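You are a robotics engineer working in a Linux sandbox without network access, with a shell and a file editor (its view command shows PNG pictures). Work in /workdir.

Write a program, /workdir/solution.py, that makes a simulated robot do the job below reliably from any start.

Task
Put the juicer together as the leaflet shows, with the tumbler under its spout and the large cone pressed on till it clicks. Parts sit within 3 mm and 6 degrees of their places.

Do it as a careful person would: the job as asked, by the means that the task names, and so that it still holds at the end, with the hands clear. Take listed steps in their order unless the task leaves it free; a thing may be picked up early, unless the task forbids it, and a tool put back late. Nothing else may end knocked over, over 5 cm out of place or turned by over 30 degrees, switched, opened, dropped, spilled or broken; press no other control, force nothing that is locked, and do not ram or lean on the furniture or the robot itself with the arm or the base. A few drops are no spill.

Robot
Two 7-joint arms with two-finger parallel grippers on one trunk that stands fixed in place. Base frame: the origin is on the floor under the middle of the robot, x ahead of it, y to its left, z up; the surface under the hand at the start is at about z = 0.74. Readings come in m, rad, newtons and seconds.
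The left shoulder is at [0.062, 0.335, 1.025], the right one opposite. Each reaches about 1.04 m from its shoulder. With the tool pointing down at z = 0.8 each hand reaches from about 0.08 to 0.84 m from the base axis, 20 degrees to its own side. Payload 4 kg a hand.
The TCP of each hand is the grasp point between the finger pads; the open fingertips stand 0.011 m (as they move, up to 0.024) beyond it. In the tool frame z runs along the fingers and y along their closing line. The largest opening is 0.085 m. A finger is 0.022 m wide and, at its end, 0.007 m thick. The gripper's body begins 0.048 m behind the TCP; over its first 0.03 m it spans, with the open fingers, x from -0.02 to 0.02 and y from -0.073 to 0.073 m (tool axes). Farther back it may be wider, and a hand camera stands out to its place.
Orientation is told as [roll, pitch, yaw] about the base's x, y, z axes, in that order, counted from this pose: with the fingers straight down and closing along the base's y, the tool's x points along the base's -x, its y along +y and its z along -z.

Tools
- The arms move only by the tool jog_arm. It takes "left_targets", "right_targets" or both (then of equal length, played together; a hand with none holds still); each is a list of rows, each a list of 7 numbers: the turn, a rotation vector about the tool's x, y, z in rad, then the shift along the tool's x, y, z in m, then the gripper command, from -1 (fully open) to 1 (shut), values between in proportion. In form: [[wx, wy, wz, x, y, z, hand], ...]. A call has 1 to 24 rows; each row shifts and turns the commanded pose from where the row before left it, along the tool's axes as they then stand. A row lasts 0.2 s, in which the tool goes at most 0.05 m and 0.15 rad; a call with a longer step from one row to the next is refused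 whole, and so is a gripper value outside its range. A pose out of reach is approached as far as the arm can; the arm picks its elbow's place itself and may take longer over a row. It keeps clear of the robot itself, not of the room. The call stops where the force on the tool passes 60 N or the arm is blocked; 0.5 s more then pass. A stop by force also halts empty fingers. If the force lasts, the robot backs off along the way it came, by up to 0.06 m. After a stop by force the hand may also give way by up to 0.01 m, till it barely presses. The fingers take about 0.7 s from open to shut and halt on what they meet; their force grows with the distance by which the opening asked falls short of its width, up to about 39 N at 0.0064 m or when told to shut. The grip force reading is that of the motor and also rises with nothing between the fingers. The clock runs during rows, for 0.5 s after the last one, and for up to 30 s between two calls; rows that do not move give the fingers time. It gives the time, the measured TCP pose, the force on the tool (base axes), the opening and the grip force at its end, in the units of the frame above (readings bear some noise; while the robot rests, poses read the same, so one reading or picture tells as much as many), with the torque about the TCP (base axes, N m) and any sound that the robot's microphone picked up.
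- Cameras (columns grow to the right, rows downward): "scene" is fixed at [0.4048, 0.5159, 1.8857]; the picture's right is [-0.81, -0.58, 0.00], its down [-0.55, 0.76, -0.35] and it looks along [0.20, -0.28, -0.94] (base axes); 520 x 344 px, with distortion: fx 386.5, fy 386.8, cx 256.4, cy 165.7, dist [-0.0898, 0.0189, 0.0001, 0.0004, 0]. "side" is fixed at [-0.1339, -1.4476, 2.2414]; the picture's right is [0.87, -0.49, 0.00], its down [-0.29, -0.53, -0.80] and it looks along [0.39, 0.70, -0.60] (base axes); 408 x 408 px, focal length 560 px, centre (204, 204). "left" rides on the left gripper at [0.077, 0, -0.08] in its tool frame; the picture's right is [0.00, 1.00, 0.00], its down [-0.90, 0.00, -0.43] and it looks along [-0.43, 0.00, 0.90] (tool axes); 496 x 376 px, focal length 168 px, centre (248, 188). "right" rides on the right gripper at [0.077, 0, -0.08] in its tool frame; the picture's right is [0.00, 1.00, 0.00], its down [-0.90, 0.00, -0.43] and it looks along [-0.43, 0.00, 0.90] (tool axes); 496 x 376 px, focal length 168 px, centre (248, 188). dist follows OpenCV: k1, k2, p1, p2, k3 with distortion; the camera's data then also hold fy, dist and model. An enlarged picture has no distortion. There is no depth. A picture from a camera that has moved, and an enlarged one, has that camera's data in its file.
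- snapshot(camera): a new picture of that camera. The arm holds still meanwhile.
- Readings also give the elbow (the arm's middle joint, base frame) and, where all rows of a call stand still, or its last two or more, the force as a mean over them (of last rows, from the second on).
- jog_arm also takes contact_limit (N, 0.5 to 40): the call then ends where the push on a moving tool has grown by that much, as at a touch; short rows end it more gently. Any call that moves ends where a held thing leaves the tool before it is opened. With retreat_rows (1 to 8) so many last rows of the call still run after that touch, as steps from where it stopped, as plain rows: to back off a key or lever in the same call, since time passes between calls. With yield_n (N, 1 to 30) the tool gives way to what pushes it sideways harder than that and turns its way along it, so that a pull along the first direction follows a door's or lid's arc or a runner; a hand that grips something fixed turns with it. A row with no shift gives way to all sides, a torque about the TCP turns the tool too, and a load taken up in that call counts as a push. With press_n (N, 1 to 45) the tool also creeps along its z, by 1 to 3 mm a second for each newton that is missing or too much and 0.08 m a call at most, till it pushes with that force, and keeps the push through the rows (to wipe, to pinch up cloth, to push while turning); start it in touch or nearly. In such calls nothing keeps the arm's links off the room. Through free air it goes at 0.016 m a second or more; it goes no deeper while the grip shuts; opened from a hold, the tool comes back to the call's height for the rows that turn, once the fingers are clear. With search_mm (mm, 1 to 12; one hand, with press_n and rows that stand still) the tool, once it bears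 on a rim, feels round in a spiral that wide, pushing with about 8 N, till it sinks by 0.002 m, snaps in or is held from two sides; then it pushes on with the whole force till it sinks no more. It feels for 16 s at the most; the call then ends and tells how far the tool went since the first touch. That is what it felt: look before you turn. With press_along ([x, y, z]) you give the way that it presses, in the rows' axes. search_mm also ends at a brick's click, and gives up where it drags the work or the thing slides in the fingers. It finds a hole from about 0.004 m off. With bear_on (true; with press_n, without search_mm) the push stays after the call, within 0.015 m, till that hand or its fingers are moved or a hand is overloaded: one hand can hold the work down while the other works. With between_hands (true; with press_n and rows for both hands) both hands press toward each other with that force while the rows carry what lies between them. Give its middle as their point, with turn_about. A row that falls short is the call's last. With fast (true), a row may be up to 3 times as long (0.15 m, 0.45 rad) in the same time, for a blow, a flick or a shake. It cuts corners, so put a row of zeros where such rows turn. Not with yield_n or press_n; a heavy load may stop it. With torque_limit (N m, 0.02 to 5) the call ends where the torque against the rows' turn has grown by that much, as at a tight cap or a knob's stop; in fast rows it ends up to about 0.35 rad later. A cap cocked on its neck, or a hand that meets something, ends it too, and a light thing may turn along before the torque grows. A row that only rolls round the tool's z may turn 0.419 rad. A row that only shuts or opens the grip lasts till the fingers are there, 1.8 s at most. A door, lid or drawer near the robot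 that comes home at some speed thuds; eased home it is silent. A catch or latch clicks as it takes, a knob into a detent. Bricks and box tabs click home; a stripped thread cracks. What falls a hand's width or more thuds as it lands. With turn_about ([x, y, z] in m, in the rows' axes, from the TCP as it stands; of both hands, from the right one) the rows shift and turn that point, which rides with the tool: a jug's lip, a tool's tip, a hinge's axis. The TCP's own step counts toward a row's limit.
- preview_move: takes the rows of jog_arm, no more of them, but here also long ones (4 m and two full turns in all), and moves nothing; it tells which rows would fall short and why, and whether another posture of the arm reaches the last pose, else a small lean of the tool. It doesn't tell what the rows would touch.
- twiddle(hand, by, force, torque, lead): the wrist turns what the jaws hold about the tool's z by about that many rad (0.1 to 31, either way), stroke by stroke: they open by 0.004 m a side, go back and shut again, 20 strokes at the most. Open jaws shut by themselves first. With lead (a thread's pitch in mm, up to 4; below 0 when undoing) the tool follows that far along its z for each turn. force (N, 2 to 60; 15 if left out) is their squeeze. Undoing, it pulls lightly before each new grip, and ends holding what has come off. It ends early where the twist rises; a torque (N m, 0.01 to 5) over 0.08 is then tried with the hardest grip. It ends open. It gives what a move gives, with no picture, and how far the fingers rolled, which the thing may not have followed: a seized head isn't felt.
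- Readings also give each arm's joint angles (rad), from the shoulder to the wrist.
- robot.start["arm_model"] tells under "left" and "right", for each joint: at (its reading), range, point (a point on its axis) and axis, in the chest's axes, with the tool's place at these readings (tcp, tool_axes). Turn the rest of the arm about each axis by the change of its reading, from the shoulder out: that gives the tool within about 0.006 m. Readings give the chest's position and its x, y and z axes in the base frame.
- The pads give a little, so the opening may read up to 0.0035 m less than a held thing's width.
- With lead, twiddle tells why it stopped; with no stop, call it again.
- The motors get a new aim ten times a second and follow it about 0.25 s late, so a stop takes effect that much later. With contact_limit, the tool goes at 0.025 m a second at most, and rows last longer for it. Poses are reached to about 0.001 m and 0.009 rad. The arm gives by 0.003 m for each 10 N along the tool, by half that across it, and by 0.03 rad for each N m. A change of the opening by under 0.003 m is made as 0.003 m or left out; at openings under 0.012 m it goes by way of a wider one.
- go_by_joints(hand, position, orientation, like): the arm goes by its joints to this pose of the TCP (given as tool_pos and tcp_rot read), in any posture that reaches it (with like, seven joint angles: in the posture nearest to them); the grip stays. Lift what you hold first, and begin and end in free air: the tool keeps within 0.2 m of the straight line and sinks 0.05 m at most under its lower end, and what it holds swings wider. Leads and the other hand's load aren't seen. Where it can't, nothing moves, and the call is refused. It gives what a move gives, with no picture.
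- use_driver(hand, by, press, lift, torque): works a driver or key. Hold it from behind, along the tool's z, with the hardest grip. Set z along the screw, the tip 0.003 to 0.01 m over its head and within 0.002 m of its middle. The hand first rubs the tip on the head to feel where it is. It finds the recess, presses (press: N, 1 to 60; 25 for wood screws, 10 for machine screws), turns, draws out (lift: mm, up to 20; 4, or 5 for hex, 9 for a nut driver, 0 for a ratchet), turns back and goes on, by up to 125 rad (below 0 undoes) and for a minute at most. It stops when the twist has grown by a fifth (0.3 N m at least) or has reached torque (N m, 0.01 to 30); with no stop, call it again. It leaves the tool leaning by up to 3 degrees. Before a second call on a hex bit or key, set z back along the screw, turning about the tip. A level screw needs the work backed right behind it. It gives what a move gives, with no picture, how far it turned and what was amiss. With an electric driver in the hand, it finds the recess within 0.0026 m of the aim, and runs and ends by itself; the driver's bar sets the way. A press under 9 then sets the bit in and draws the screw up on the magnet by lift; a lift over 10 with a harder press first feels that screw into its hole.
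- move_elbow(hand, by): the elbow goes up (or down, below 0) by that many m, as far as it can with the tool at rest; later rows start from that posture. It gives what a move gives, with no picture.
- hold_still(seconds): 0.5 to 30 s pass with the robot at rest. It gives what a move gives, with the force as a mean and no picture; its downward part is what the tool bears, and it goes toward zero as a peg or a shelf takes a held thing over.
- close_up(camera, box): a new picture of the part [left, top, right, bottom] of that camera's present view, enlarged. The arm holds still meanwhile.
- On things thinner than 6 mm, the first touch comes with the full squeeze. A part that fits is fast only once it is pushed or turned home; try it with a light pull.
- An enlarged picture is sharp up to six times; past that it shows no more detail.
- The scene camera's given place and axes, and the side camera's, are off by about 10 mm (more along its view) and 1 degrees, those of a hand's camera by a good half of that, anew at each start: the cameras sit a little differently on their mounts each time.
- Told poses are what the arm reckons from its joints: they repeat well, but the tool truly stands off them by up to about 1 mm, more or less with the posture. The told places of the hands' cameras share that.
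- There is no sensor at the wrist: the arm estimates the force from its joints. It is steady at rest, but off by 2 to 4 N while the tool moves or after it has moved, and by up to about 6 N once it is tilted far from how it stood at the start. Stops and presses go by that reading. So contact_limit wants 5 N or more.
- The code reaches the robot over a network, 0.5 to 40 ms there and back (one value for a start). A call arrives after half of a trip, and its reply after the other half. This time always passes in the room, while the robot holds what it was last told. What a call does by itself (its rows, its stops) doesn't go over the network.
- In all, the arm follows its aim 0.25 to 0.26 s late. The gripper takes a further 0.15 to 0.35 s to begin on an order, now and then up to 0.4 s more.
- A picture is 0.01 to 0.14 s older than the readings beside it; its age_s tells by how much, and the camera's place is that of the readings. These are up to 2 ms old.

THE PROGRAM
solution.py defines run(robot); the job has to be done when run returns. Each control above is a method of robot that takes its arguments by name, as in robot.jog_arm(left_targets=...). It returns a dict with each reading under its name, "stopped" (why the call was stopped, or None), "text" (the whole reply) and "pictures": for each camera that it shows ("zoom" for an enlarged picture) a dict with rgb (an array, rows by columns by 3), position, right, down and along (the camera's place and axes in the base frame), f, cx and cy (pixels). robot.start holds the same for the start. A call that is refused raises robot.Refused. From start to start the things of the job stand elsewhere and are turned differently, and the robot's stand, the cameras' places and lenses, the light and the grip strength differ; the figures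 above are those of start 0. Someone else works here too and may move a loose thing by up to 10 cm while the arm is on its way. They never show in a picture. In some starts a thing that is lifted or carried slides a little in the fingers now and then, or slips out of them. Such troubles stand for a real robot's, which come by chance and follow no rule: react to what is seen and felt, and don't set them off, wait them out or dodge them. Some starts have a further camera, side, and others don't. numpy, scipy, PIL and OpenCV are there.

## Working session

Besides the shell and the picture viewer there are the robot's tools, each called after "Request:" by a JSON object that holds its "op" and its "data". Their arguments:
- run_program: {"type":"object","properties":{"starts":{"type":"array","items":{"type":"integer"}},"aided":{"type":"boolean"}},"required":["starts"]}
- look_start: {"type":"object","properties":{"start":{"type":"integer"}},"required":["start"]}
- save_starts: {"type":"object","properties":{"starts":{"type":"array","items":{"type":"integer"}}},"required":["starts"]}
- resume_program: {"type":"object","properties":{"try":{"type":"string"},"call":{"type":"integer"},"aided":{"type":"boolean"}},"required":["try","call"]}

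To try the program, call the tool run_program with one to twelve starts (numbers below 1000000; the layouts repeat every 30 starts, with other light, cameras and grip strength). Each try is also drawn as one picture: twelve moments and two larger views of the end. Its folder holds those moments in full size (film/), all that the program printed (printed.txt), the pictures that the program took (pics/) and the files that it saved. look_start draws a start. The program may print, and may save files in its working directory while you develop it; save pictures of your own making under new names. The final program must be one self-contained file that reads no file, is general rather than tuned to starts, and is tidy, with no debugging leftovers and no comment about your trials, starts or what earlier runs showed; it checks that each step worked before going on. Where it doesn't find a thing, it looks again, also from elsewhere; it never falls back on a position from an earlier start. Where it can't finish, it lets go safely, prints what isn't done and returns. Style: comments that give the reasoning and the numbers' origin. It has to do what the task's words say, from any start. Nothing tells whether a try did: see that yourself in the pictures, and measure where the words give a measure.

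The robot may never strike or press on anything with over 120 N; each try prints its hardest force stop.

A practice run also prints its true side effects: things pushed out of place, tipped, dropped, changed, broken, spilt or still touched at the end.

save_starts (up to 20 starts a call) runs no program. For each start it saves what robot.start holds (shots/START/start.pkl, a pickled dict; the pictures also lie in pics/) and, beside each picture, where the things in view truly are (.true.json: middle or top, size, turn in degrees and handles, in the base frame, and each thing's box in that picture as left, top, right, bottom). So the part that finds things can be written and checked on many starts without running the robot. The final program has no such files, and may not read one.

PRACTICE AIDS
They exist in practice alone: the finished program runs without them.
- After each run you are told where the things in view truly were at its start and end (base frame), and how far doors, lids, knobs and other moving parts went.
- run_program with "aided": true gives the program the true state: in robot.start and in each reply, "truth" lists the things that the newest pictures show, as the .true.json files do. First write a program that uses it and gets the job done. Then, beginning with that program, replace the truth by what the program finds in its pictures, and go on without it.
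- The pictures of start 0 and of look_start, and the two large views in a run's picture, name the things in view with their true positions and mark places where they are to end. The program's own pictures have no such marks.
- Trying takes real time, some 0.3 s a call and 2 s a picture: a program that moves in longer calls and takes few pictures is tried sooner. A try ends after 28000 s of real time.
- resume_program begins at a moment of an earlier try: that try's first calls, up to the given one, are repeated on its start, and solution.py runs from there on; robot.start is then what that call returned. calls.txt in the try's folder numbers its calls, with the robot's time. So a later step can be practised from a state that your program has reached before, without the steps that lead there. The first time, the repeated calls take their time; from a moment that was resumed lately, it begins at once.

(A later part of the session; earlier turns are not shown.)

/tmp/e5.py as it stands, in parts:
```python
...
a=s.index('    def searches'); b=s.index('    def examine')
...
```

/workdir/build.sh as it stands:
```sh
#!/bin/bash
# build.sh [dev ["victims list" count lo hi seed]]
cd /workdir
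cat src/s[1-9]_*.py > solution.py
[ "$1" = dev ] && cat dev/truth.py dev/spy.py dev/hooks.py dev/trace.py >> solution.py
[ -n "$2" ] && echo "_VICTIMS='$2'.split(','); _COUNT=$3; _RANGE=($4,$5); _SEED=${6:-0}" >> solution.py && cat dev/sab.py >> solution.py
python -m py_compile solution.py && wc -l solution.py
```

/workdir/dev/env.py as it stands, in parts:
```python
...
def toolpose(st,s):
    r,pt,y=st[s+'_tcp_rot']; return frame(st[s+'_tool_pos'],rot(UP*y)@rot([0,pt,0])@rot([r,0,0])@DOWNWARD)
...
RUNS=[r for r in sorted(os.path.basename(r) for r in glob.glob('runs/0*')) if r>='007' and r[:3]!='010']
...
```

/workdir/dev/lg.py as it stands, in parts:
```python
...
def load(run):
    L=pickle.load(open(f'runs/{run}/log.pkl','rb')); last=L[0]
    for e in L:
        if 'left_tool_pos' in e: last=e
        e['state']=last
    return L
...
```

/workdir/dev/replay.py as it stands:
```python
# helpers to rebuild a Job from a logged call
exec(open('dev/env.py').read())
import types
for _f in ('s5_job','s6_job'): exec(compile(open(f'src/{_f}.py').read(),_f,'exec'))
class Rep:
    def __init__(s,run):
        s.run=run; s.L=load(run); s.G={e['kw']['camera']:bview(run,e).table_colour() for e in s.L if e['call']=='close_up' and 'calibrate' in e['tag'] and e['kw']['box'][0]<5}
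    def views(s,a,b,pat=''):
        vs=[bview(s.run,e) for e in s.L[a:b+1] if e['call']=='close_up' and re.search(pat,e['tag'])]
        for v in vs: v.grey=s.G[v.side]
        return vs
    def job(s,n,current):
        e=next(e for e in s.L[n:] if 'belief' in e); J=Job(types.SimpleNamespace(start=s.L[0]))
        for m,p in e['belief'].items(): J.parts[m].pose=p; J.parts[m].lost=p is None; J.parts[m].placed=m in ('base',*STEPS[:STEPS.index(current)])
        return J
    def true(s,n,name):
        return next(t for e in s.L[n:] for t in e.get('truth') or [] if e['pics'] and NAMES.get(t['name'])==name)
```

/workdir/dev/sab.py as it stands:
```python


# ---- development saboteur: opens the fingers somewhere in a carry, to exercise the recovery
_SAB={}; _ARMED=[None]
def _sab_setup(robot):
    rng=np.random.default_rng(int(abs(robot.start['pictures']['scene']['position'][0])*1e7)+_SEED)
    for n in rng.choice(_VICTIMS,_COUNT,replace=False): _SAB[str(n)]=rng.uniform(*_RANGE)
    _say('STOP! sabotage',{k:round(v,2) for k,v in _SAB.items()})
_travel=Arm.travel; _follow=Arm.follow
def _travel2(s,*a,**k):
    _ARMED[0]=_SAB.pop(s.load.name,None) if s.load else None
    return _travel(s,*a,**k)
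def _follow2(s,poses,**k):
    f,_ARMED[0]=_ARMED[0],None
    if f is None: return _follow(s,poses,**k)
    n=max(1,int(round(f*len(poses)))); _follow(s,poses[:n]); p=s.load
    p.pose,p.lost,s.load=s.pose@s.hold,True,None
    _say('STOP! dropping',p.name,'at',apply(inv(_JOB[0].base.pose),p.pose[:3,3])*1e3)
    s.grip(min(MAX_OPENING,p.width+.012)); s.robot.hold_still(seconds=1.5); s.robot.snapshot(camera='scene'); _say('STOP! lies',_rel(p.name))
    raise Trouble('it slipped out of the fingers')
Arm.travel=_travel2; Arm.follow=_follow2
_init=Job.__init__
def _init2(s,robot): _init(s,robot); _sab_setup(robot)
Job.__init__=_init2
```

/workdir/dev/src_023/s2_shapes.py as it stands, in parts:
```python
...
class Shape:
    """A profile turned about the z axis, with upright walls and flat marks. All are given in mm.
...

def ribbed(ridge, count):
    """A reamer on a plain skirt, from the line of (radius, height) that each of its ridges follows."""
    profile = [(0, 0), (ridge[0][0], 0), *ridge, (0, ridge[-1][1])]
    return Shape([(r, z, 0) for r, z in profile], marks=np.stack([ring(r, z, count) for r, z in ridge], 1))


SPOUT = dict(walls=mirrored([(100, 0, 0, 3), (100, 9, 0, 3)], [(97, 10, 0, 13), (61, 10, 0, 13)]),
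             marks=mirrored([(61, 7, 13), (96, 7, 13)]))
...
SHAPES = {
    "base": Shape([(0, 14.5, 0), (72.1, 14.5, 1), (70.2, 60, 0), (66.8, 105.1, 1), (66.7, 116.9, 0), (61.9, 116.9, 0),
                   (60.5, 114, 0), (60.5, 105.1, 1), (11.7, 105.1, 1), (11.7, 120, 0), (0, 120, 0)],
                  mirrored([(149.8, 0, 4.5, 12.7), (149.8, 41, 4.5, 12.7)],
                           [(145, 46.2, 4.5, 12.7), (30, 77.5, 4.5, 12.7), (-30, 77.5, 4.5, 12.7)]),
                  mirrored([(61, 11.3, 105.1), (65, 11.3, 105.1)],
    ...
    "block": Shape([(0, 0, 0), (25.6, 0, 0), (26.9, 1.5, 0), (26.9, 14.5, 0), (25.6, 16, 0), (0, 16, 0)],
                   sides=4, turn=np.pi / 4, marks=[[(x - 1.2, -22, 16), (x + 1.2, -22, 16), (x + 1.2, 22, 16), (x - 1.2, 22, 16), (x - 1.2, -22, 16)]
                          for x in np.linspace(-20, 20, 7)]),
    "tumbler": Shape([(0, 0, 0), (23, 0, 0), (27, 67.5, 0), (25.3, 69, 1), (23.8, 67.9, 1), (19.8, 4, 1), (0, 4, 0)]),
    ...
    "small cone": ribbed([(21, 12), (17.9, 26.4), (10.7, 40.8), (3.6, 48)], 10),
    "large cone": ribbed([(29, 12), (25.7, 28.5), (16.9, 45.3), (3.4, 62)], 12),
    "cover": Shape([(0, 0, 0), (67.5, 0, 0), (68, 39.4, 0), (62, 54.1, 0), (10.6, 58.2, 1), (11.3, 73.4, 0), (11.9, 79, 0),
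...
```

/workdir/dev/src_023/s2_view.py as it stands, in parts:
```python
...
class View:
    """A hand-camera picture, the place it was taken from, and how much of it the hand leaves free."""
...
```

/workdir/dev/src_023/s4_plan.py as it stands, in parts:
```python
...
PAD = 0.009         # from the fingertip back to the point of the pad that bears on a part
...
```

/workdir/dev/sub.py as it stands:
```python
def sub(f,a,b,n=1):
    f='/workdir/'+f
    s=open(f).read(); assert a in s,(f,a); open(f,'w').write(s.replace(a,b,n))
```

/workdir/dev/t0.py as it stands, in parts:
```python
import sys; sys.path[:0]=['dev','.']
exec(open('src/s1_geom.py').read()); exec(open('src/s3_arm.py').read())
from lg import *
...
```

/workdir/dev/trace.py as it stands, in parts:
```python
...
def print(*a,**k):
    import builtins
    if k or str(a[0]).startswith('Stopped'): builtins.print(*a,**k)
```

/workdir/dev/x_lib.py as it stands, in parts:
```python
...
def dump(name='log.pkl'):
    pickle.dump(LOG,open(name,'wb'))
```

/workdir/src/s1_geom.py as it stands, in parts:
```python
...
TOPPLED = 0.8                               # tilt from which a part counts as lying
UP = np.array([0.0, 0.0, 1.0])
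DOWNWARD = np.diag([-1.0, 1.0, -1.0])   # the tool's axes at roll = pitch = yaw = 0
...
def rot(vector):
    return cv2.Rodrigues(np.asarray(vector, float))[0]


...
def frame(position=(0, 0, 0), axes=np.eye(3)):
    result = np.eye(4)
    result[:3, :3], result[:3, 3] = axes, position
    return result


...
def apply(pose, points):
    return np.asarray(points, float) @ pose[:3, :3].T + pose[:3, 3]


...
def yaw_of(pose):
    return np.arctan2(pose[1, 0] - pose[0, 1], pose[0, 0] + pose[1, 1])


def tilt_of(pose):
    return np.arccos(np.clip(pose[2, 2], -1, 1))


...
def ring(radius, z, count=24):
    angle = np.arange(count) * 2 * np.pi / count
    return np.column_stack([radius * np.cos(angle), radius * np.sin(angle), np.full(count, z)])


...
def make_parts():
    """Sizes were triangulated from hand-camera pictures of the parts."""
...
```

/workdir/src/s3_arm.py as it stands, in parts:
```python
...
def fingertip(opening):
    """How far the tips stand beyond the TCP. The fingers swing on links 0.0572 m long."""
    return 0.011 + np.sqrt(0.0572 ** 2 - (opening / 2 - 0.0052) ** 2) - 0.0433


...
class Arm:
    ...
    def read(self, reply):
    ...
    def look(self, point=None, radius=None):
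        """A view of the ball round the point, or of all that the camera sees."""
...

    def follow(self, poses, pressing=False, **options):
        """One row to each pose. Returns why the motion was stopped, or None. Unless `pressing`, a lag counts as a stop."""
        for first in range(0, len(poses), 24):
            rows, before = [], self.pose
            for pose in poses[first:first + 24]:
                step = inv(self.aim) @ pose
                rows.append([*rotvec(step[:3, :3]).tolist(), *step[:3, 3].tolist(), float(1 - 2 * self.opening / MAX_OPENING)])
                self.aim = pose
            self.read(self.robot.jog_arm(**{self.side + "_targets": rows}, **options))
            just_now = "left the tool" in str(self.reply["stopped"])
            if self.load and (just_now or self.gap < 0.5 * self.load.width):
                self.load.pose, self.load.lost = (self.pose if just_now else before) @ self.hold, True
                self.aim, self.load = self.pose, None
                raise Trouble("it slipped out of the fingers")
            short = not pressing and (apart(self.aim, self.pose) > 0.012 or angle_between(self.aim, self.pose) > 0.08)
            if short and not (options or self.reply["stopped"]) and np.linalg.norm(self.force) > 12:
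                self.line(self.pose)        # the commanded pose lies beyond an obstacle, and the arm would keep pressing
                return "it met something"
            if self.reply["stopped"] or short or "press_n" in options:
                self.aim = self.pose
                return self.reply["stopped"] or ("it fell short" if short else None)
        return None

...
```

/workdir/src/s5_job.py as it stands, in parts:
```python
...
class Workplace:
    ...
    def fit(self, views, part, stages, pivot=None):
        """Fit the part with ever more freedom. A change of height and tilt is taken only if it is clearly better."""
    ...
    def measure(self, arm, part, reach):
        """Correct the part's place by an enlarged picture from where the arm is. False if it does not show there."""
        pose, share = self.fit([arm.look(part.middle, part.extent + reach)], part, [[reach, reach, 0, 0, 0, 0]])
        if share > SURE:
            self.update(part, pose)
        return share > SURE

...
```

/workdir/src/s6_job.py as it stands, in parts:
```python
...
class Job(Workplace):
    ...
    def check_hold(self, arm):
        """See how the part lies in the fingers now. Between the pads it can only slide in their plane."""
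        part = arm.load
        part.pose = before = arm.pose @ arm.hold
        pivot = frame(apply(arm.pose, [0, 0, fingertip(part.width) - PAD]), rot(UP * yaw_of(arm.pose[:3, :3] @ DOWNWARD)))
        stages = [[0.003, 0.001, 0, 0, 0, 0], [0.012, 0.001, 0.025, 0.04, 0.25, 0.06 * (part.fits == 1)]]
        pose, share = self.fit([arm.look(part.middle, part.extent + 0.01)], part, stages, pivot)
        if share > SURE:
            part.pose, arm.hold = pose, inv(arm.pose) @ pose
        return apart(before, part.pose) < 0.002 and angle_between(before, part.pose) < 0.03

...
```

View /workdir/v/b.png

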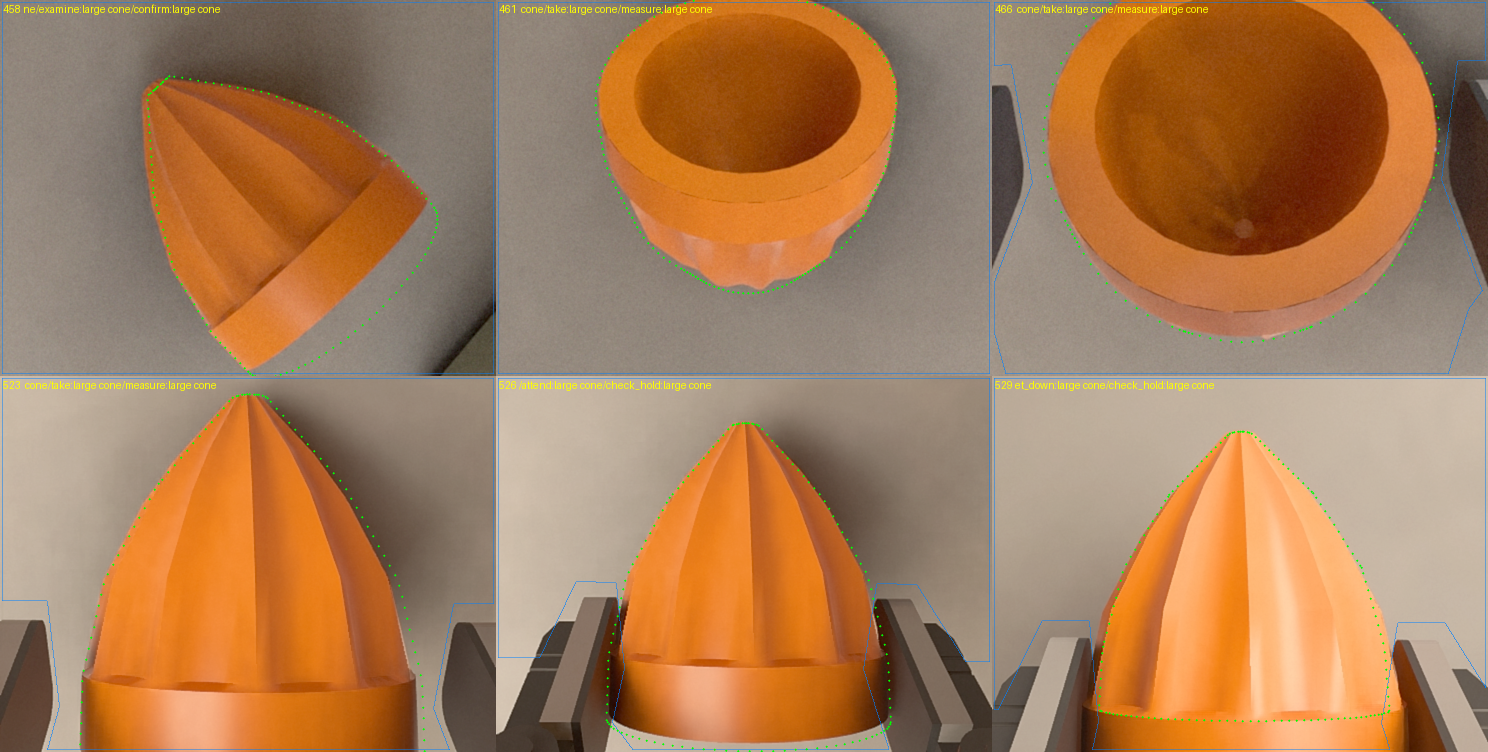

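```bash
cd /workdir && cat dev/truth.py dev/trace.py | head -120
```

```text
NAMES={'juicer base':'base','shaft stand':'stand','drip block':'block','amber tumbler':'tumbler','drive shaft':'shaft','juice bowl':'bowl','pulp strainer':'strainer','small cone':'small cone','large cone':'large cone','dust cover':'cover'}
def true_poses(things):
    out={}
    for t in things:
        n=NAMES.get(t['name'])
        if n is None or 'centre' not in t: continue
        y=np.radians(t['yaw']); off={'base':.036,'bowl':.016}.get(n,0)
        yaw=y-np.pi/2
        out[n]=upright(t['centre'][0]-off*np.cos(yaw),t['centre'][1]-off*np.sin(yaw),t['foot_top_z'][0],yaw)
    return out


# ---- development tracer
import time as _time, functools as _ft
_TR=open('trace.txt','w'); _DEPTH=[0]; _JOB=[None]; _TRUE={}; _NOW=[0.0]
np.set_printoptions(precision=1,floatmode="fixed",suppress=True,linewidth=190)
def _say(*a): print(f'{len(LOG)-1:4} {_NOW[0]:6.1f}','  '*_DEPTH[0],*a,file=_TR,flush=True)
_keep=Spy.keep
def _keep2(s,name,kw,rep):
    _keep(s,name,kw,rep); _NOW[0]=rep.get('t',_NOW[0])
    if rep.get('pictures'):
        _TRUE.clear(); _TRUE.update({NAMES.get(t['name']):t for t in rep.get('truth') or []})
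        if _JOB[0]: LOG[-1]['belief']={n:p.pose for n,p in _JOB[0].parts.items()}; LOG[-1]['mounts']={s:a.mount for s,a in _JOB[0].arms.items()}
    if rep.get('heard'): _say('HEARD',rep['heard'])
    if name=='jog_arm' and len(kw)==1 and 'click' not in TAG[0]:
        f=np.array(rep[next(iter(kw))[:-8]+'_wrist_force'])
        if np.linalg.norm(f)>12: _say('STOP? force',f,TAG[0][-40:])
    st=rep.get('stopped')
    if st and 'as much as was asked' not in st: _say('STOP',st[:110])
Spy.keep=_keep2
def _err(part,pose=None):
    pose=part.pose if pose is None else pose
    if pose is None: return 'None'
    t=_TRUE.get(part.name); s=f'tilt {np.degrees(tilt_of(pose)):.1f}'
    if not t: return s+f' at {pose[:3,3]*1e3}'
    T=true_poses([t])[part.name]; off={'base':.036,'bowl':.016}.get(part.name,0)
    d=(apply(pose,[off,0,part.height/2])-t['centre'])*1e3
    per={'base':360,'bowl':360,'block':180,'shaft':60,'small cone':60}.get(part.name)
    return s+f"/{t['tilt']} err {d}"+(f" yaw {wrap(np.degrees(yaw_of(pose)-yaw_of(T)),per):.1f}" if per else '')
def _rel(name):
    if name not in _TRUE or 'base' not in _TRUE: return ''
    T=true_poses([_TRUE[name],_TRUE['base']]); q=inv(T['base'])@T[name]
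    return f"TRUE rel {q[:3,3]*1e3} yaw {np.degrees(yaw_of(q)):.0f} tilt {_TRUE[name]['tilt']}"
def _wrap(cls,name,before=None,after=None):
    f=getattr(cls,name)
    @_ft.wraps(f)
    def g(s,*a,**k):
        if isinstance(s,Workplace): _JOB[0]=s
        old=TAG[0]; p=next((x for x in a if isinstance(x,Part)),None) or next((x.load for x in a if isinstance(x,Arm) and x.load),None)
        TAG[0]=old+'/'+name+(':'+p.name if p else '')
        if before: _say(name,before(s,*a,**k)); _DEPTH[0]+=1
        try: r=f(s,*a,**k)
        except Trouble as x:
            if not getattr(x,'told',0): _say('TROUBLE in',name,x); x.told=1
            raise
        finally: TAG[0]=old; _DEPTH[0]-=bool(before)
        if after: _say(name,after(r,s,*a,**k))
        return r
    setattr(cls,name,g)
def _plan(pl): return pl and f'{pl.side} cost {pl.cost:.1f} lean {np.degrees(np.arcsin(pl.grasp[2,0])):.0f} goal {pl.goal[:3,3]*1e3}'
exec(_HOOKS)
_run=run
def run(robot):
    robot=Spy(robot); t=_time.time()
    try: _run(robot)
    except Exception: traceback.print_exc(); _say(traceback.format_exc())
    robot.snapshot(camera='scene'); bad=[]; worst=0
    for n,p in make_parts().items():
        if n not in STEPS: continue
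        if n not in _TRUE or 'base' not in _TRUE: bad.append(n+'?'); continue
        T=true_poses([_TRUE[n],_TRUE['base']]); q=inv(T['base'])@T[n]; d=np.hypot(q[0,3]-p.seat[0],q[1,3])*1e3; worst=max(worst,d)
        if d>3 or abs(q[2,3]-p.seat[1]+.002*(n=='large cone'))>.0011 or _TRUE[n]['tilt']>3: bad.append(n)
    _say('END',bad or 'OK',f'{worst:.1f}','real',round(_time.time()-t),'cpu',round(_time.process_time()))
    dump()
def print(*a,**k):
    import builtins
    if k or str(a[0]).startswith('Stopped'): builtins.print(*a,**k)
```

```bash
cd /workdir && cat > dev/t_ly.py <<'E'
exec(open('dev/replay.py').read())
cases=[]
for run in [r for r in RUNS if r>='019']:
    try: L=load(run)
    except Exception: continue
    for e in L:
        m=re.search(r'(measure|check_hold):(\w+ cone)$',e['tag'])
        if m and e['call']=='close_up' and 'belief' in e:
            n=m[2]; t=[t for t in e.get('truth') or [] if NAMES.get(t['name'])==n]
            if t and tilt_of(e['belief'][n])>TOPPLED and abs(np.degrees(tilt_of(e['belief'][n]))-t[0]['tilt'])<4 and np.linalg.norm(apply(e['belief'][n],UP*make_parts()[n].height/2)-t[0]['centre'])<.006: cases.append((run,e,pic(e),m[1],n,t[0],L[0]))
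pickle.dump(cases,open('/tmp/ly.pkl','wb')); print(len(cases),[(c[0],c[3][0],c[4][0]) for c in cases][::5])
E
python dev/t_ly.py; cat > dev/t_ly2.py <<'E'
exec(open('dev/replay.py').read())
cases=pickle.load(open('/tmp/ly.pkl','rb'))
R={'small cone':([(21, 12), (17.9, 26.4), (10.7, 40.8), (3.6, 48)], 10),'large cone':([(29, 12), (25.7, 28.5), (16.9, 45.3), (3.4, 62)], 12)}
def mk(n,hollow,crease):
    ridge,count=R[n]
    pr=[(0,0,0),*([(22,0,1)] if hollow and n[0]=='l' else []),(ridge[0][0],0,0),(*ridge[0],crease),*[(r,z,0) for r,z in ridge[1:]],(0,ridge[-1][1],0)]
    return Shape(pr,marks=np.stack([ring(r, z, count) for r, z in ridge], 1))
J=Job(types.SimpleNamespace(start=cases[0][6]))
for k,h,c in [(1,0,0),(1,1,0),(.5,0,0),(.5,1,0),(.5,1,1),(.33,1,0)]:
    for n in R: SHAPES[n]=mk(n,h,c)
    out={}
    for run,e,p,kind,n,t,_ in cases:
        s=e['kw']['camera']; kk=max(k,168.5/p['f']); q=dict(rgb=cv2.resize(p['rgb'],None,fx=kk,fy=kk,interpolation=cv2.INTER_NEAREST_EXACT if 0 else cv2.INTER_LINEAR),f=p['f']*kk,cx=p['cx']*kk,cy=p['cy']*kk)
        tool=toolpose(e['state'],s); v=View(q,tool,e['mounts'][s],e['state'][s+'_finger_gap']); part=J.parts[n]; part.pose=e['belief'][n]
        if kind=='measure': P,sh=J.fit([v],part,[[.003,.003,0,0,0,0]])
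        else: P,sh=J.fit([v],part,[[0.003, 0.001, 0, 0, 0, 0], [0.012, 0.001, 0.025, 0.04, 0.25, 0]],frame(apply(tool,[0,0,fingertip(part.width)-PAD]),rot(UP*yaw_of(tool[:3,:3]@DOWNWARD))))
        out.setdefault((kind,n[0]),[]).append((sh,np.linalg.norm(apply(P,UP*part.height/2)-t['centre'])*1e3))
    print(k,h,c,*[f"{a[0][0]}{a[1]} n{len(o)} sh {np.percentile(np.array(o)[:,0]*100,[0,10,50]).round()} err {np.percentile(np.array(o)[:,1],[50,90,100])}" for a,o in sorted(out.items())],sep=' | ',flush=True)
E
python dev/t_ly2.py
```

```text
72 [('023_start64', 'm', 'l'), ('023_start64', 'm', 'l'), ('023_start64', 'c', 'l'), ('023_start64', 'c', 'l'), ('023_start64', 'm', 'l'), ('023_start64', 'c', 'l'), ('023_start68', 'm', 'l'), ('023_start68', 'm', 'l'), ('023_start68', 'm', 'l'), ('023_start69', 'm', 's'), ('023_start70', 'c', 'l'), ('023_start70', 'm', 'l'), ('023_start70', 'm', 'l'), ('023_start70', 'c', 'l'), ('023_start70', 'c', 'l')]
1 | 0 | 0 | cl n19 sh [72.0 73.0 79.0] err [ 1.1  1.5 23.1] | cs n3 sh [52.0 52.0 55.0] err [3.6 5.7 6.2] | ml n46 sh [38.0 41.0 62.0] err [1.8 2.3 3.0] | ms n4 sh [46.0 47.0 59.0] err [1.6 2.1 2.1]
1 | 1 | 0 | cl n19 sh [69.0 73.0 79.0] err [ 1.1  1.5 20.3] | cs n3 sh [52.0 52.0 55.0] err [3.6 5.7 6.2] | ml n46 sh [42.0 44.0 71.0] err [1.5 1.9 2.9] | ms n4 sh [46.0 47.0 59.0] err [1.6 2.1 2.1]
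0.5 | 0 | 0 | cl n19 sh [70.0 74.0 77.0] err [ 1.1  1.9 23.0] | cs n3 sh [61.0 63.0 67.0] err [3.4 3.5 3.5] | ml n46 sh [56.0 59.0 79.0] err [1.7 2.2 3.0] | ms n4 sh [54.0 58.0 71.0] err [1.7 2.1 2.2]
0.5 | 1 | 0 | cl n19 sh [70.0 72.0 77.0] err [ 1.1  1.9 21.5] | cs n3 sh [61.0 63.0 67.0] err [3.4 3.5 3.5] | ml n46 sh [60.0 64.0 81.0] err [1.6 2.1 2.3] | ms n4 sh [54.0 58.0 71.0] err [1.7 2.1 2.2]
0.5 | 1 | 1 | cl n19 sh [58.0 67.0 79.0] err [1.0 1.7 2.2] | cs n3 sh [69.0 70.0 72.0] err [4.2 4.3 4.3] | ml n46 sh [53.0 62.0 75.0] err [1.6 2.1 2.6] | ms n4 sh [59.0 62.0 71.0] err [1.8 2.5 2.6]
0.33 | 1 | 0 | cl n19 sh [64.0 72.0 78.0] err [1.2 1.9 2.2] | cs n3 sh [63.0 64.0 65.0] err [2.4 3.3 3.6] | ml n46 sh [75.0 78.0 82.0] err [1.5 2.0 2.8] | ms n4 sh [55.0 59.0 72.0] err [1.7 2.2 2.3]
```

```bash
cd /workdir && cat > /tmp/e.py <<'E'
exec(open('dev/sub.py').read())
sub('src/s2_shapes.py','''def ribbed(ridge, count):
    """A reamer on a plain skirt, from the line of (radius, height) that each of its ridges follows."""
    profile = [(0, 0), (ridge[0][0], 0), *ridge, (0, ridge[-1][1])]
    return Shape([(r, z, 0) for r, z in profile], marks=np.stack([ring(r, z, count) for r, z in ridge], 1))

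''','''def ribbed(ridge, count, underside=()):
    """A reamer on a plain skirt, from the line of (radius, height) that each of its ridges follows."""
    profile = [(0, 0, 0), *underside, (ridge[0][0], 0, 0), *((r, z, 0) for r, z in ridge), (0, ridge[-1][1], 0)]
    return Shape(profile, marks=np.stack([ring(r, z, count) for r, z in ridge], 1))

''')
sub('src/s2_shapes.py','''(3.4, 62)], 12),''','''(3.4, 62)], 12, underside=[(22, 0, 1)]),''')
sub('src/s2_shapes.py','''marks=[[(x - 1.2, -22, 16), (x + 1.2, -22, 16), (x + 1.2, 22, 16), (x - 1.2, 22, 16), (x - 1.2, -22, 16)]
                          for x in np.linspace(-20, 20, 7)]),''','''marks=GROOVES),''')
sub('src/s2_shapes.py','''SPOUT = dict(''','''GROOVES = [[(x + dx, y, 16) for dx, y in ((-1.2, -22), (1.2, -22), (1.2, 22), (-1.2, 22), (-1.2, -22))]
           for x in np.linspace(-20, 20, 7)]
SPOUT = dict(''')
sub('src/s3_arm.py','''    def follow(self,''','''    def look_at(self, part, margin):
        """A view of the part from close by. A fallen cone's ribs may lie any way, so it is enlarged less."""
        vague = part.name.endswith("cone") and tilt_of(part.pose) > TOPPLED
        return self.look(part.middle, (part.extent + margin) * (3 if vague else 1))

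    def follow(self,''')
sub('src/s5_job.py','arm.look(part.middle, part.extent + reach)','arm.look_at(part, reach)')
sub('src/s6_job.py','arm.look(part.middle, part.extent + 0.01)','arm.look_at(part, 0.01)')
E
python /tmp/e.py; cp -r src dev/src_024; ./build.sh dev; cat dev/sab2.py >> solution.py
```

```text
1733 solution.py
```

Request:
{"op": "run_program", "data": {"starts": [62,64,68,70,72,90,91,93], "aided": true}}

```text
start 62: the program ran to its end; ended at 1782 s after 1018 calls; force stops 0; side effects: none; picture: runs/024_start62/film.png
truly, at the start (base frame, m): juicer base middle [0.671, 0.075, 0.8], turned -95.0 degrees; drip block middle [0.49, -0.015, 0.748], turned 29.0 degrees; amber tumbler middle [0.574, -0.263, 0.774], turned -75.0 degrees; drive shaft middle [0.468, -0.165, 0.777], turned -101.0 degrees; juice bowl middle [0.735, 0.264, 0.764], turned -118.0 degrees; pulp strainer middle [0.717, -0.096, 0.76], turned -93.0 degrees; small cone middle [0.412, 0.292, 0.764], turned -115.0 degrees; dust cover middle [0.747, 0.469, 0.78], turned -35.0 degrees; large cone middle [0.7, -0.254, 0.771], turned 33.0 degrees; shaft stand middle [0.468, -0.165, 0.749], turned -101.0 degrees
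truly, at the end (base frame, m): juicer base middle [0.68, 0.063, 0.8], turned -90.0 degrees; drip block middle [0.605, 0.064, 0.762], turned 90.0 degrees; amber tumbler middle [0.606, 0.065, 0.804], turned -46.0 degrees; drive shaft middle [0.716, 0.062, 0.878], turned -91.0 degrees; juice bowl middle [0.703, 0.067, 0.876], turned -109.0 degrees; pulp strainer middle [0.856, 0.076, 0.76], turned -97.0 degrees; small cone middle [0.716, 0.062, 0.9], turned 150.0 degrees; dust cover middle [0.719, 0.06, 0.938], turned -64.0 degrees; large cone middle [0.716, 0.062, 0.907], turned 103.0 degrees
Stopped: the cover could not be put in its place. Not in place: cover

start 64: the program ran to its end; ended at 810 s after 477 calls; force stops 0; side effects: none; picture: runs/024_start64/film.png
truly, at the start (base frame, m): juicer base middle [0.622, -0.004, 0.8], turned -93.0 degrees; drip block middle [0.429, 0.0, 0.748], turned -79.0 degrees; amber tumbler middle [0.602, -0.164, 0.774], turned -102.0 degrees; drive shaft middle [0.612, -0.325, 0.777], turned -94.0 degrees; juice bowl middle [0.692, 0.183, 0.764], turned -120.0 degrees; pulp strainer middle [0.744, -0.191, 0.76], turned -12.0 degrees; small cone middle [0.434, 0.227, 0.764], turned -104.0 degrees; dust cover middle [0.687, 0.392, 0.78], turned 24.0 degrees; large cone middle [0.44, -0.209, 0.771], turned -162.0 degrees; shaft stand middle [0.612, -0.325, 0.749], turned -94.0 degrees
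truly, at the end (base frame, m): juicer base middle [0.606, -0.032, 0.8], turned -98.0 degrees; drip block middle [0.532, -0.022, 0.762], turned 82.0 degrees; amber tumbler middle [0.533, -0.02, 0.804], turned -12.0 degrees; drive shaft middle [0.642, -0.037, 0.878], turned -98.0 degrees; juice bowl middle [0.625, -0.036, 0.869], turned -97.0 degrees; pulp strainer middle [0.641, -0.037, 0.89], turned 8.0 degrees; small cone middle [0.642, -0.037, 0.9], turned -158.0 degrees; dust cover middle [0.642, -0.038, 0.936], turned -29.0 degrees; large cone middle [0.642, -0.037, 0.907], turned -52.0 degrees; shaft stand middle [0.613, -0.325, 0.749], turned -94.0 degrees

start 68: the program ran to its end; ended at 905 s after 458 calls; force stops 0; side effects: none; picture: runs/024_start68/film.png
truly, at the start (base frame, m): juicer base middle [0.683, 0.139, 0.8], turned -88.0 degrees; drip block middle [0.433, 0.408, 0.748], turned 3.0 degrees; amber tumbler middle [0.536, -0.212, 0.774], turned 105.0 degrees; drive shaft middle [0.587, -0.027, 0.777], turned -88.0 degrees; juice bowl middle [0.701, 0.325, 0.764], turned -111.0 degrees; pulp strainer middle [0.786, -0.123, 0.76], turned 57.0 degrees; small cone middle [0.452, 0.164, 0.764], turned -18.0 degrees; dust cover middle [0.686, 0.549, 0.78], turned 173.0 degrees; large cone middle [0.73, -0.334, 0.771], turned 122.0 degrees; shaft stand middle [0.587, -0.027, 0.749], turned -88.0 degrees
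truly, at the end (base frame, m): juicer base middle [0.68, 0.169, 0.8], turned -85.0 degrees; drip block middle [0.606, 0.162, 0.762], turned -85.0 degrees; amber tumbler middle [0.607, 0.159, 0.804], turned -170.0 degrees; drive shaft middle [0.716, 0.172, 0.878], turned -85.0 degrees; juice bowl middle [0.7, 0.17, 0.869], turned -84.0 degrees; pulp strainer middle [0.716, 0.171, 0.89], turned 63.0 degrees; small cone middle [0.716, 0.172, 0.9], turned -85.0 degrees; dust cover middle [0.686, 0.549, 0.78], turned 173.0 degrees; large cone middle [1.028, -0.037, 0.761], turned 112.0 degrees
Stopped: the large cone could not be put in its place. Not in place: large cone, cover

start 70: the program ran to its end; ended at 1638 s after 824 calls; force stops 0; side effects: none; picture: runs/024_start70/film.png
truly, at the start (base frame, m): juicer base middle [0.64, 0.121, 0.8], turned -94.0 degrees; drip block middle [0.395, 0.303, 0.748], turned -81.0 degrees; amber tumbler middle [0.719, -0.303, 0.774], turned -108.0 degrees; drive shaft middle [0.409, 0.006, 0.777], turned -132.0 degrees; juice bowl middle [0.688, 0.324, 0.764], turned -111.0 degrees; pulp strainer middle [0.723, -0.124, 0.76], turned 29.0 degrees; small cone middle [0.427, 0.393, 0.764], turned 131.0 degrees; dust cover middle [0.687, 0.56, 0.78], turned -93.0 degrees; large cone middle [0.407, -0.18, 0.771], turned 158.0 degrees; shaft stand middle [0.409, 0.006, 0.749], turned -132.0 degrees
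truly, at the end (base frame, m): juicer base middle [0.615, 0.163, 0.8], turned -92.0 degrees; drip block middle [0.54, 0.164, 0.762], turned 88.0 degrees; amber tumbler middle [0.54, 0.164, 0.804], turned -64.0 degrees; drive shaft middle [0.651, 0.162, 0.878], turned -92.0 degrees; juice bowl middle [0.636, 0.162, 0.869], turned -92.0 degrees; pulp strainer middle [0.652, 0.161, 0.89], turned 72.0 degrees; small cone middle [0.651, 0.162, 0.9], turned -152.0 degrees; dust cover middle [0.653, 0.16, 0.936], turned -124.0 degrees; large cone middle [0.651, 0.162, 0.907], turned 90.0 degrees

start 72: the program ran to its end; ended at 1519 s after 720 calls; force stops 0; side effects: none; picture: runs/024_start72/film.png
truly, at the start (base frame, m): juicer base middle [0.469, 0.124, 0.8], turned -109.0 degrees; drip block middle [0.623, 0.391, 0.748], turned 121.0 degrees; amber tumbler middle [0.57, -0.111, 0.774], turned -89.0 degrees; drive shaft middle [0.563, -0.305, 0.777], turned -84.0 degrees; juice bowl middle [0.726, 0.172, 0.764], turned -118.0 degrees; pulp strainer middle [0.721, -0.292, 0.76], turned 145.0 degrees; small cone middle [0.533, 0.365, 0.764], turned -89.0 degrees; dust cover middle [0.766, 0.398, 0.78], turned -81.0 degrees; large cone middle [0.407, -0.349, 0.771], turned -154.0 degrees; shaft stand middle [0.563, -0.305, 0.749], turned -84.0 degrees
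truly, at the end (base frame, m): juicer base middle [0.499, 0.097, 0.8], turned -103.0 degrees; drip block middle [0.426, 0.114, 0.762], turned 77.0 degrees; amber tumbler middle [0.428, 0.115, 0.804], turned -57.0 degrees; drive shaft middle [0.534, 0.088, 0.878], turned -103.0 degrees; juice bowl middle [0.518, 0.091, 0.869], turned -103.0 degrees; pulp strainer middle [0.534, 0.087, 0.89], turned 178.0 degrees; small cone middle [0.534, 0.088, 0.9], turned -103.0 degrees; dust cover middle [0.535, 0.088, 0.936], turned -109.0 degrees; large cone middle [0.534, 0.088, 0.907], turned -14.0 degrees; shaft stand middle [0.563, -0.305, 0.749], turned -84.0 degrees

start 90: the program ran to its end; ended at 970 s after 457 calls; force stops 0; side effects: tj orange on the floor; picture: runs/024_start90/film.png
truly, at the start (base frame, m): juicer base middle [0.512, 0.249, 0.8], turned -129.0 degrees; drip block middle [0.554, 0.513, 0.748], turned 106.0 degrees; amber tumbler middle [0.511, 0.038, 0.774], turned 72.0 degrees; drive shaft middle [0.703, -0.175, 0.777], turned -106.0 degrees; juice bowl middle [0.77, 0.333, 0.764], turned -113.0 degrees; pulp strainer middle [0.922, -0.063, 0.76], turned 162.0 degrees; small cone middle [0.734, 0.053, 0.764], turned -164.0 degrees; dust cover middle [0.761, 0.569, 0.78], turned 136.0 degrees; large cone middle [0.623, 0.054, 0.771], turned 48.0 degrees; shaft stand middle [0.703, -0.175, 0.749], turned -106.0 degrees
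truly, at the end (base frame, m): juicer base middle [0.48, 0.208, 0.8], turned -136.0 degrees; drip block middle [0.429, 0.262, 0.762], turned -136.0 degrees; amber tumbler middle [0.433, 0.264, 0.804], turned 83.0 degrees; drive shaft middle [0.504, 0.182, 0.878], turned -76.0 degrees; juice bowl middle [0.494, 0.194, 0.869], turned -136.0 degrees; pulp strainer middle [0.506, 0.183, 0.89], turned -121.0 degrees; small cone middle [0.504, 0.182, 0.9], turned -138.0 degrees; dust cover middle [0.761, 0.569, 0.78], turned 136.0 degrees; large cone middle [0.062, -0.788, 0.021], turned -134.0 degrees
Stopped: the large cone could not be put in its place. Not in place: large cone, cover

start 91: the program ran to its end; ended at 1454 s after 771 calls; force stops 0; side effects: none; picture: runs/024_start91/film.png
truly, at the start (base frame, m): juicer base middle [0.677, -0.091, 0.8], turned -91.0 degrees; drip block middle [0.446, 0.046, 0.748], turned -11.0 degrees; amber tumbler middle [0.447, -0.048, 0.774], turned -117.0 degrees; drive shaft middle [0.497, -0.259, 0.777], turned -96.0 degrees; juice bowl middle [0.738, 0.116, 0.764], turned 73.0 degrees; pulp strainer middle [0.881, -0.283, 0.76], turned -82.0 degrees; small cone middle [0.475, 0.165, 0.764], turned 135.0 degrees; dust cover middle [0.611, 0.326, 0.78], turned 20.0 degrees; large cone middle [0.63, -0.37, 0.771], turned -132.0 degrees; shaft stand middle [0.497, -0.259, 0.749], turned -96.0 degrees
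truly, at the end (base frame, m): juicer base middle [0.733, -0.084, 0.8], turned -96.0 degrees; drip block middle [0.66, -0.076, 0.762], turned 84.0 degrees; amber tumbler middle [0.66, -0.076, 0.804], turned -163.0 degrees; drive shaft middle [0.769, -0.088, 0.878], turned 24.0 degrees; juice bowl middle [0.754, -0.086, 0.869], turned -95.0 degrees; pulp strainer middle [0.771, -0.087, 0.89], turned -48.0 degrees; small cone middle [0.769, -0.087, 0.9], turned 144.0 degrees; dust cover middle [0.772, -0.087, 0.936], turned -32.0 degrees; large cone middle [0.769, -0.087, 0.907], turned 9.0 degrees; shaft stand middle [0.498, -0.259, 0.749], turned -96.0 degrees

start 93: the program ran to its end; ended at 1263 s after 407 calls; force stops 0; side effects: none; picture: runs/024_start93/film.png
truly, at the start (base frame, m): juicer base middle [0.637, 0.071, 0.8], turned -84.0 degrees; drip block middle [0.412, 0.211, 0.748], turned -5.0 degrees; amber tumbler middle [0.522, 0.183, 0.774], turned -80.0 degrees; drive shaft middle [0.491, -0.056, 0.777], turned -85.0 degrees; juice bowl middle [0.686, 0.284, 0.764], turned -109.0 degrees; pulp strainer middle [0.802, -0.114, 0.76], turned -113.0 degrees; small cone middle [0.408, 0.315, 0.764], turned 86.0 degrees; dust cover middle [0.683, 0.463, 0.78], turned -92.0 degrees; large cone middle [0.645, -0.248, 0.771], turned 86.0 degrees; shaft stand middle [0.491, -0.056, 0.749], turned -85.0 degrees
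truly, at the end (base frame, m): juicer base middle [0.637, 0.071, 0.8], turned -84.0 degrees; drip block middle [0.563, 0.064, 0.762], turned -84.0 degrees; amber tumbler middle [0.562, 0.064, 0.804], turned -89.0 degrees; drive shaft middle [0.597, 0.062, 0.766], turned -172.0 degrees; juice bowl middle [0.686, 0.284, 0.764], turned -109.0 degrees; pulp strainer middle [0.802, -0.114, 0.76], turned -113.0 degrees; small cone middle [0.408, 0.315, 0.764], turned 86.0 degrees; dust cover middle [0.683, 0.463, 0.78], turned -92.0 degrees; large cone middle [0.645, -0.248, 0.771], turned 86.0 degrees
Stopped: the shaft could not be put in its place. Not in place: shaft, bowl, strainer, small cone, large cone, cover
```

```bash
cd /workdir && ./build.sh; for s in 62 68 90 93; do echo == $s; grep -E "STOP!|TROUBLE|HEARD|attend|END|plan_" runs/024_start$s/trace.txt | cut -c1-150 | head -70; done
```

```text
1622 solution.py
== 62
  32   61.8  attend ======== base
  35   98.7  attend ======== block
  56  134.3      STOP! dropping block at [178.0  92.8 144.2]
  57  135.6      HEARD thud
  59  139.1      STOP! lies TRUE rel [ 93.8 119.5   0.0] yaw 66 tilt 0
  60  140.2      TROUBLE in seat it slipped out of the fingers
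  73  192.7    plan_nudge left cost 0.6 lean 1 goal [535.5 -81.7 740.0] tilt 0
 130  312.6  attend ======== tumbler
 162  348.8  attend ======== shaft
 198  396.4  attend ======== bowl
 291  571.2        TROUBLE in work_in it does not go down
 337  630.3  attend ======== strainer
 355  660.5      TROUBLE in seat it slipped out of the fingers
 398  729.6  attend ======== small cone
 400  733.1    STOP! shove [ 52.0 -30.0   0.0]
 471  930.4      TROUBLE in examine the base is not to be found
 510 1020.2      STOP! dropping small cone at [ 138.2 -266.8  141.3]
 511 1021.8      HEARD thud
 513 1025.3      STOP! lies TRUE rel [  68.0 -361.0  -12.0] yaw 49 tilt 102
 514 1026.4      TROUBLE in seat it slipped out of the fingers
 534 1077.2    plan_nudge left cost 0.1 lean -88 goal [599.3 491.7 763.0] tilt 102
 561 1141.5    plan_relay left cost 2.3 lean 75 goal [574.0 460.4 750.5] tilt 30
 633 1233.9  attend ======== large cone
 687 1316.9      HEARD snap
 689 1320.5  attend ======== cover
1016 1778.6    TROUBLE in attend the cover could not be put in its place
1018 1781.9  END ['bowl', 'strainer', 'cover'] 140.6 real 3257 cpu 325
== 68
  32   62.6  attend ======== base
  35   99.3  attend ======== block
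  67  136.3  attend ======== tumbler
  85  161.7      STOP! dropping tumbler at [200.1  97.3 117.0]
  86  163.1      HEARD thud
  88  166.6      STOP! lies TRUE rel [249.3 118.6   0.0] yaw -122 tilt 0
  89  167.7      TROUBLE in seat it slipped out of the fingers
  99  193.7    plan_nudge left cost 0.4 lean 31 goal [433.8 -56.5 740.0] tilt 0
 147  268.6  attend ======== shaft
 182  319.3  attend ======== bowl
 212  361.4  attend ======== strainer
 251  418.2  attend ======== small cone
 302  485.3  attend ======== large cone
 305  492.1    STOP! shove [ 0.0 60.0  0.0]
 352  586.7      STOP! dropping large cone at [-15.0 319.0 140.2]
 353  588.0      HEARD thud
 355  591.5      STOP! lies TRUE rel [-292.7  235.5  -28.0] yaw -163 tilt 115
 356  592.9      TROUBLE in seat it slipped out of the fingers
 407  732.5      TROUBLE in examine the large cone is not to be found
 456  887.4      TROUBLE in examine the large cone is not to be found
 456  887.4    TROUBLE in attend the large cone could not be put in its place
 458  904.8  END ['tumbler', 'large cone', 'cover'] 378.0 real 1530 cpu 239
== 90
  32   58.5  attend ======== base
  35   95.7  attend ======== block
  54  124.9      STOP! dropping block at [ 175.7 -175.0  141.9]
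  55  126.3      HEARD thud
  57  129.8      STOP! lies TRUE rel [ 148.0 -186.0    0.0] yaw 119 tilt 0
  58  131.0      TROUBLE in seat it slipped out of the fingers
  70  185.2    plan_nudge left cost 0.0 lean 0 goal [556.5 542.4 740.0] tilt 0
 121  301.9  attend ======== tumbler
 150  334.8  attend ======== shaft
 196  415.9  attend ======== bowl
 233  472.3  attend ======== strainer
 274  539.8  attend ======== small cone
 314  590.4  attend ======== large cone
 316  594.0    STOP! shove [-30.0 -52.0   0.0]
 355  668.0      STOP! dropping large cone at [-169.6   85.9  146.3]
 356  669.2      HEARD thud
 357  672.7      HEARD thud, thud
 358  672.7      STOP! lies TRUE rel [-390.1  992.6 -768.0] yaw 2 tilt 115
 359  673.9      TROUBLE in seat it slipped out of the fingers
 408  810.6      TROUBLE in examine the large cone is not to be found
 455  953.0      TROUBLE in examine the large cone is not to be found
 455  953.0    TROUBLE in attend the large cone could not be put in its place
 457  970.2  END ['tumbler', 'large cone', 'cover'] 1066.5 real 1677 cpu 279
== 93
  32   63.4  attend ======== base
  35   99.5  attend ======== block
  71  144.7  attend ======== tumbler
 107  189.5  attend ======== shaft
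 127  216.7      STOP! dropping shaft at [ 71.0  22.7 123.5]
 128  218.3      HEARD thud
 130  221.8      STOP! lies TRUE rel [76.7  4.8 17.0] yaw -88 tilt 90
 131  223.0      TROUBLE in seat it slipped out of the fingers
 223  579.7      TROUBLE in examine the shaft is not to be found
 316  926.3      TROUBLE in examine the shaft is not to be found
 405 1254.9      TROUBLE in examine the shaft is not to be found
 405 1254.9    TROUBLE in attend the shaft could not be put in its place
 407 1263.0  END ['shaft', 'bowl', 'strainer', 'small cone', 'large cone', 'cover'] 388.4 real 2772 cpu 1060
```

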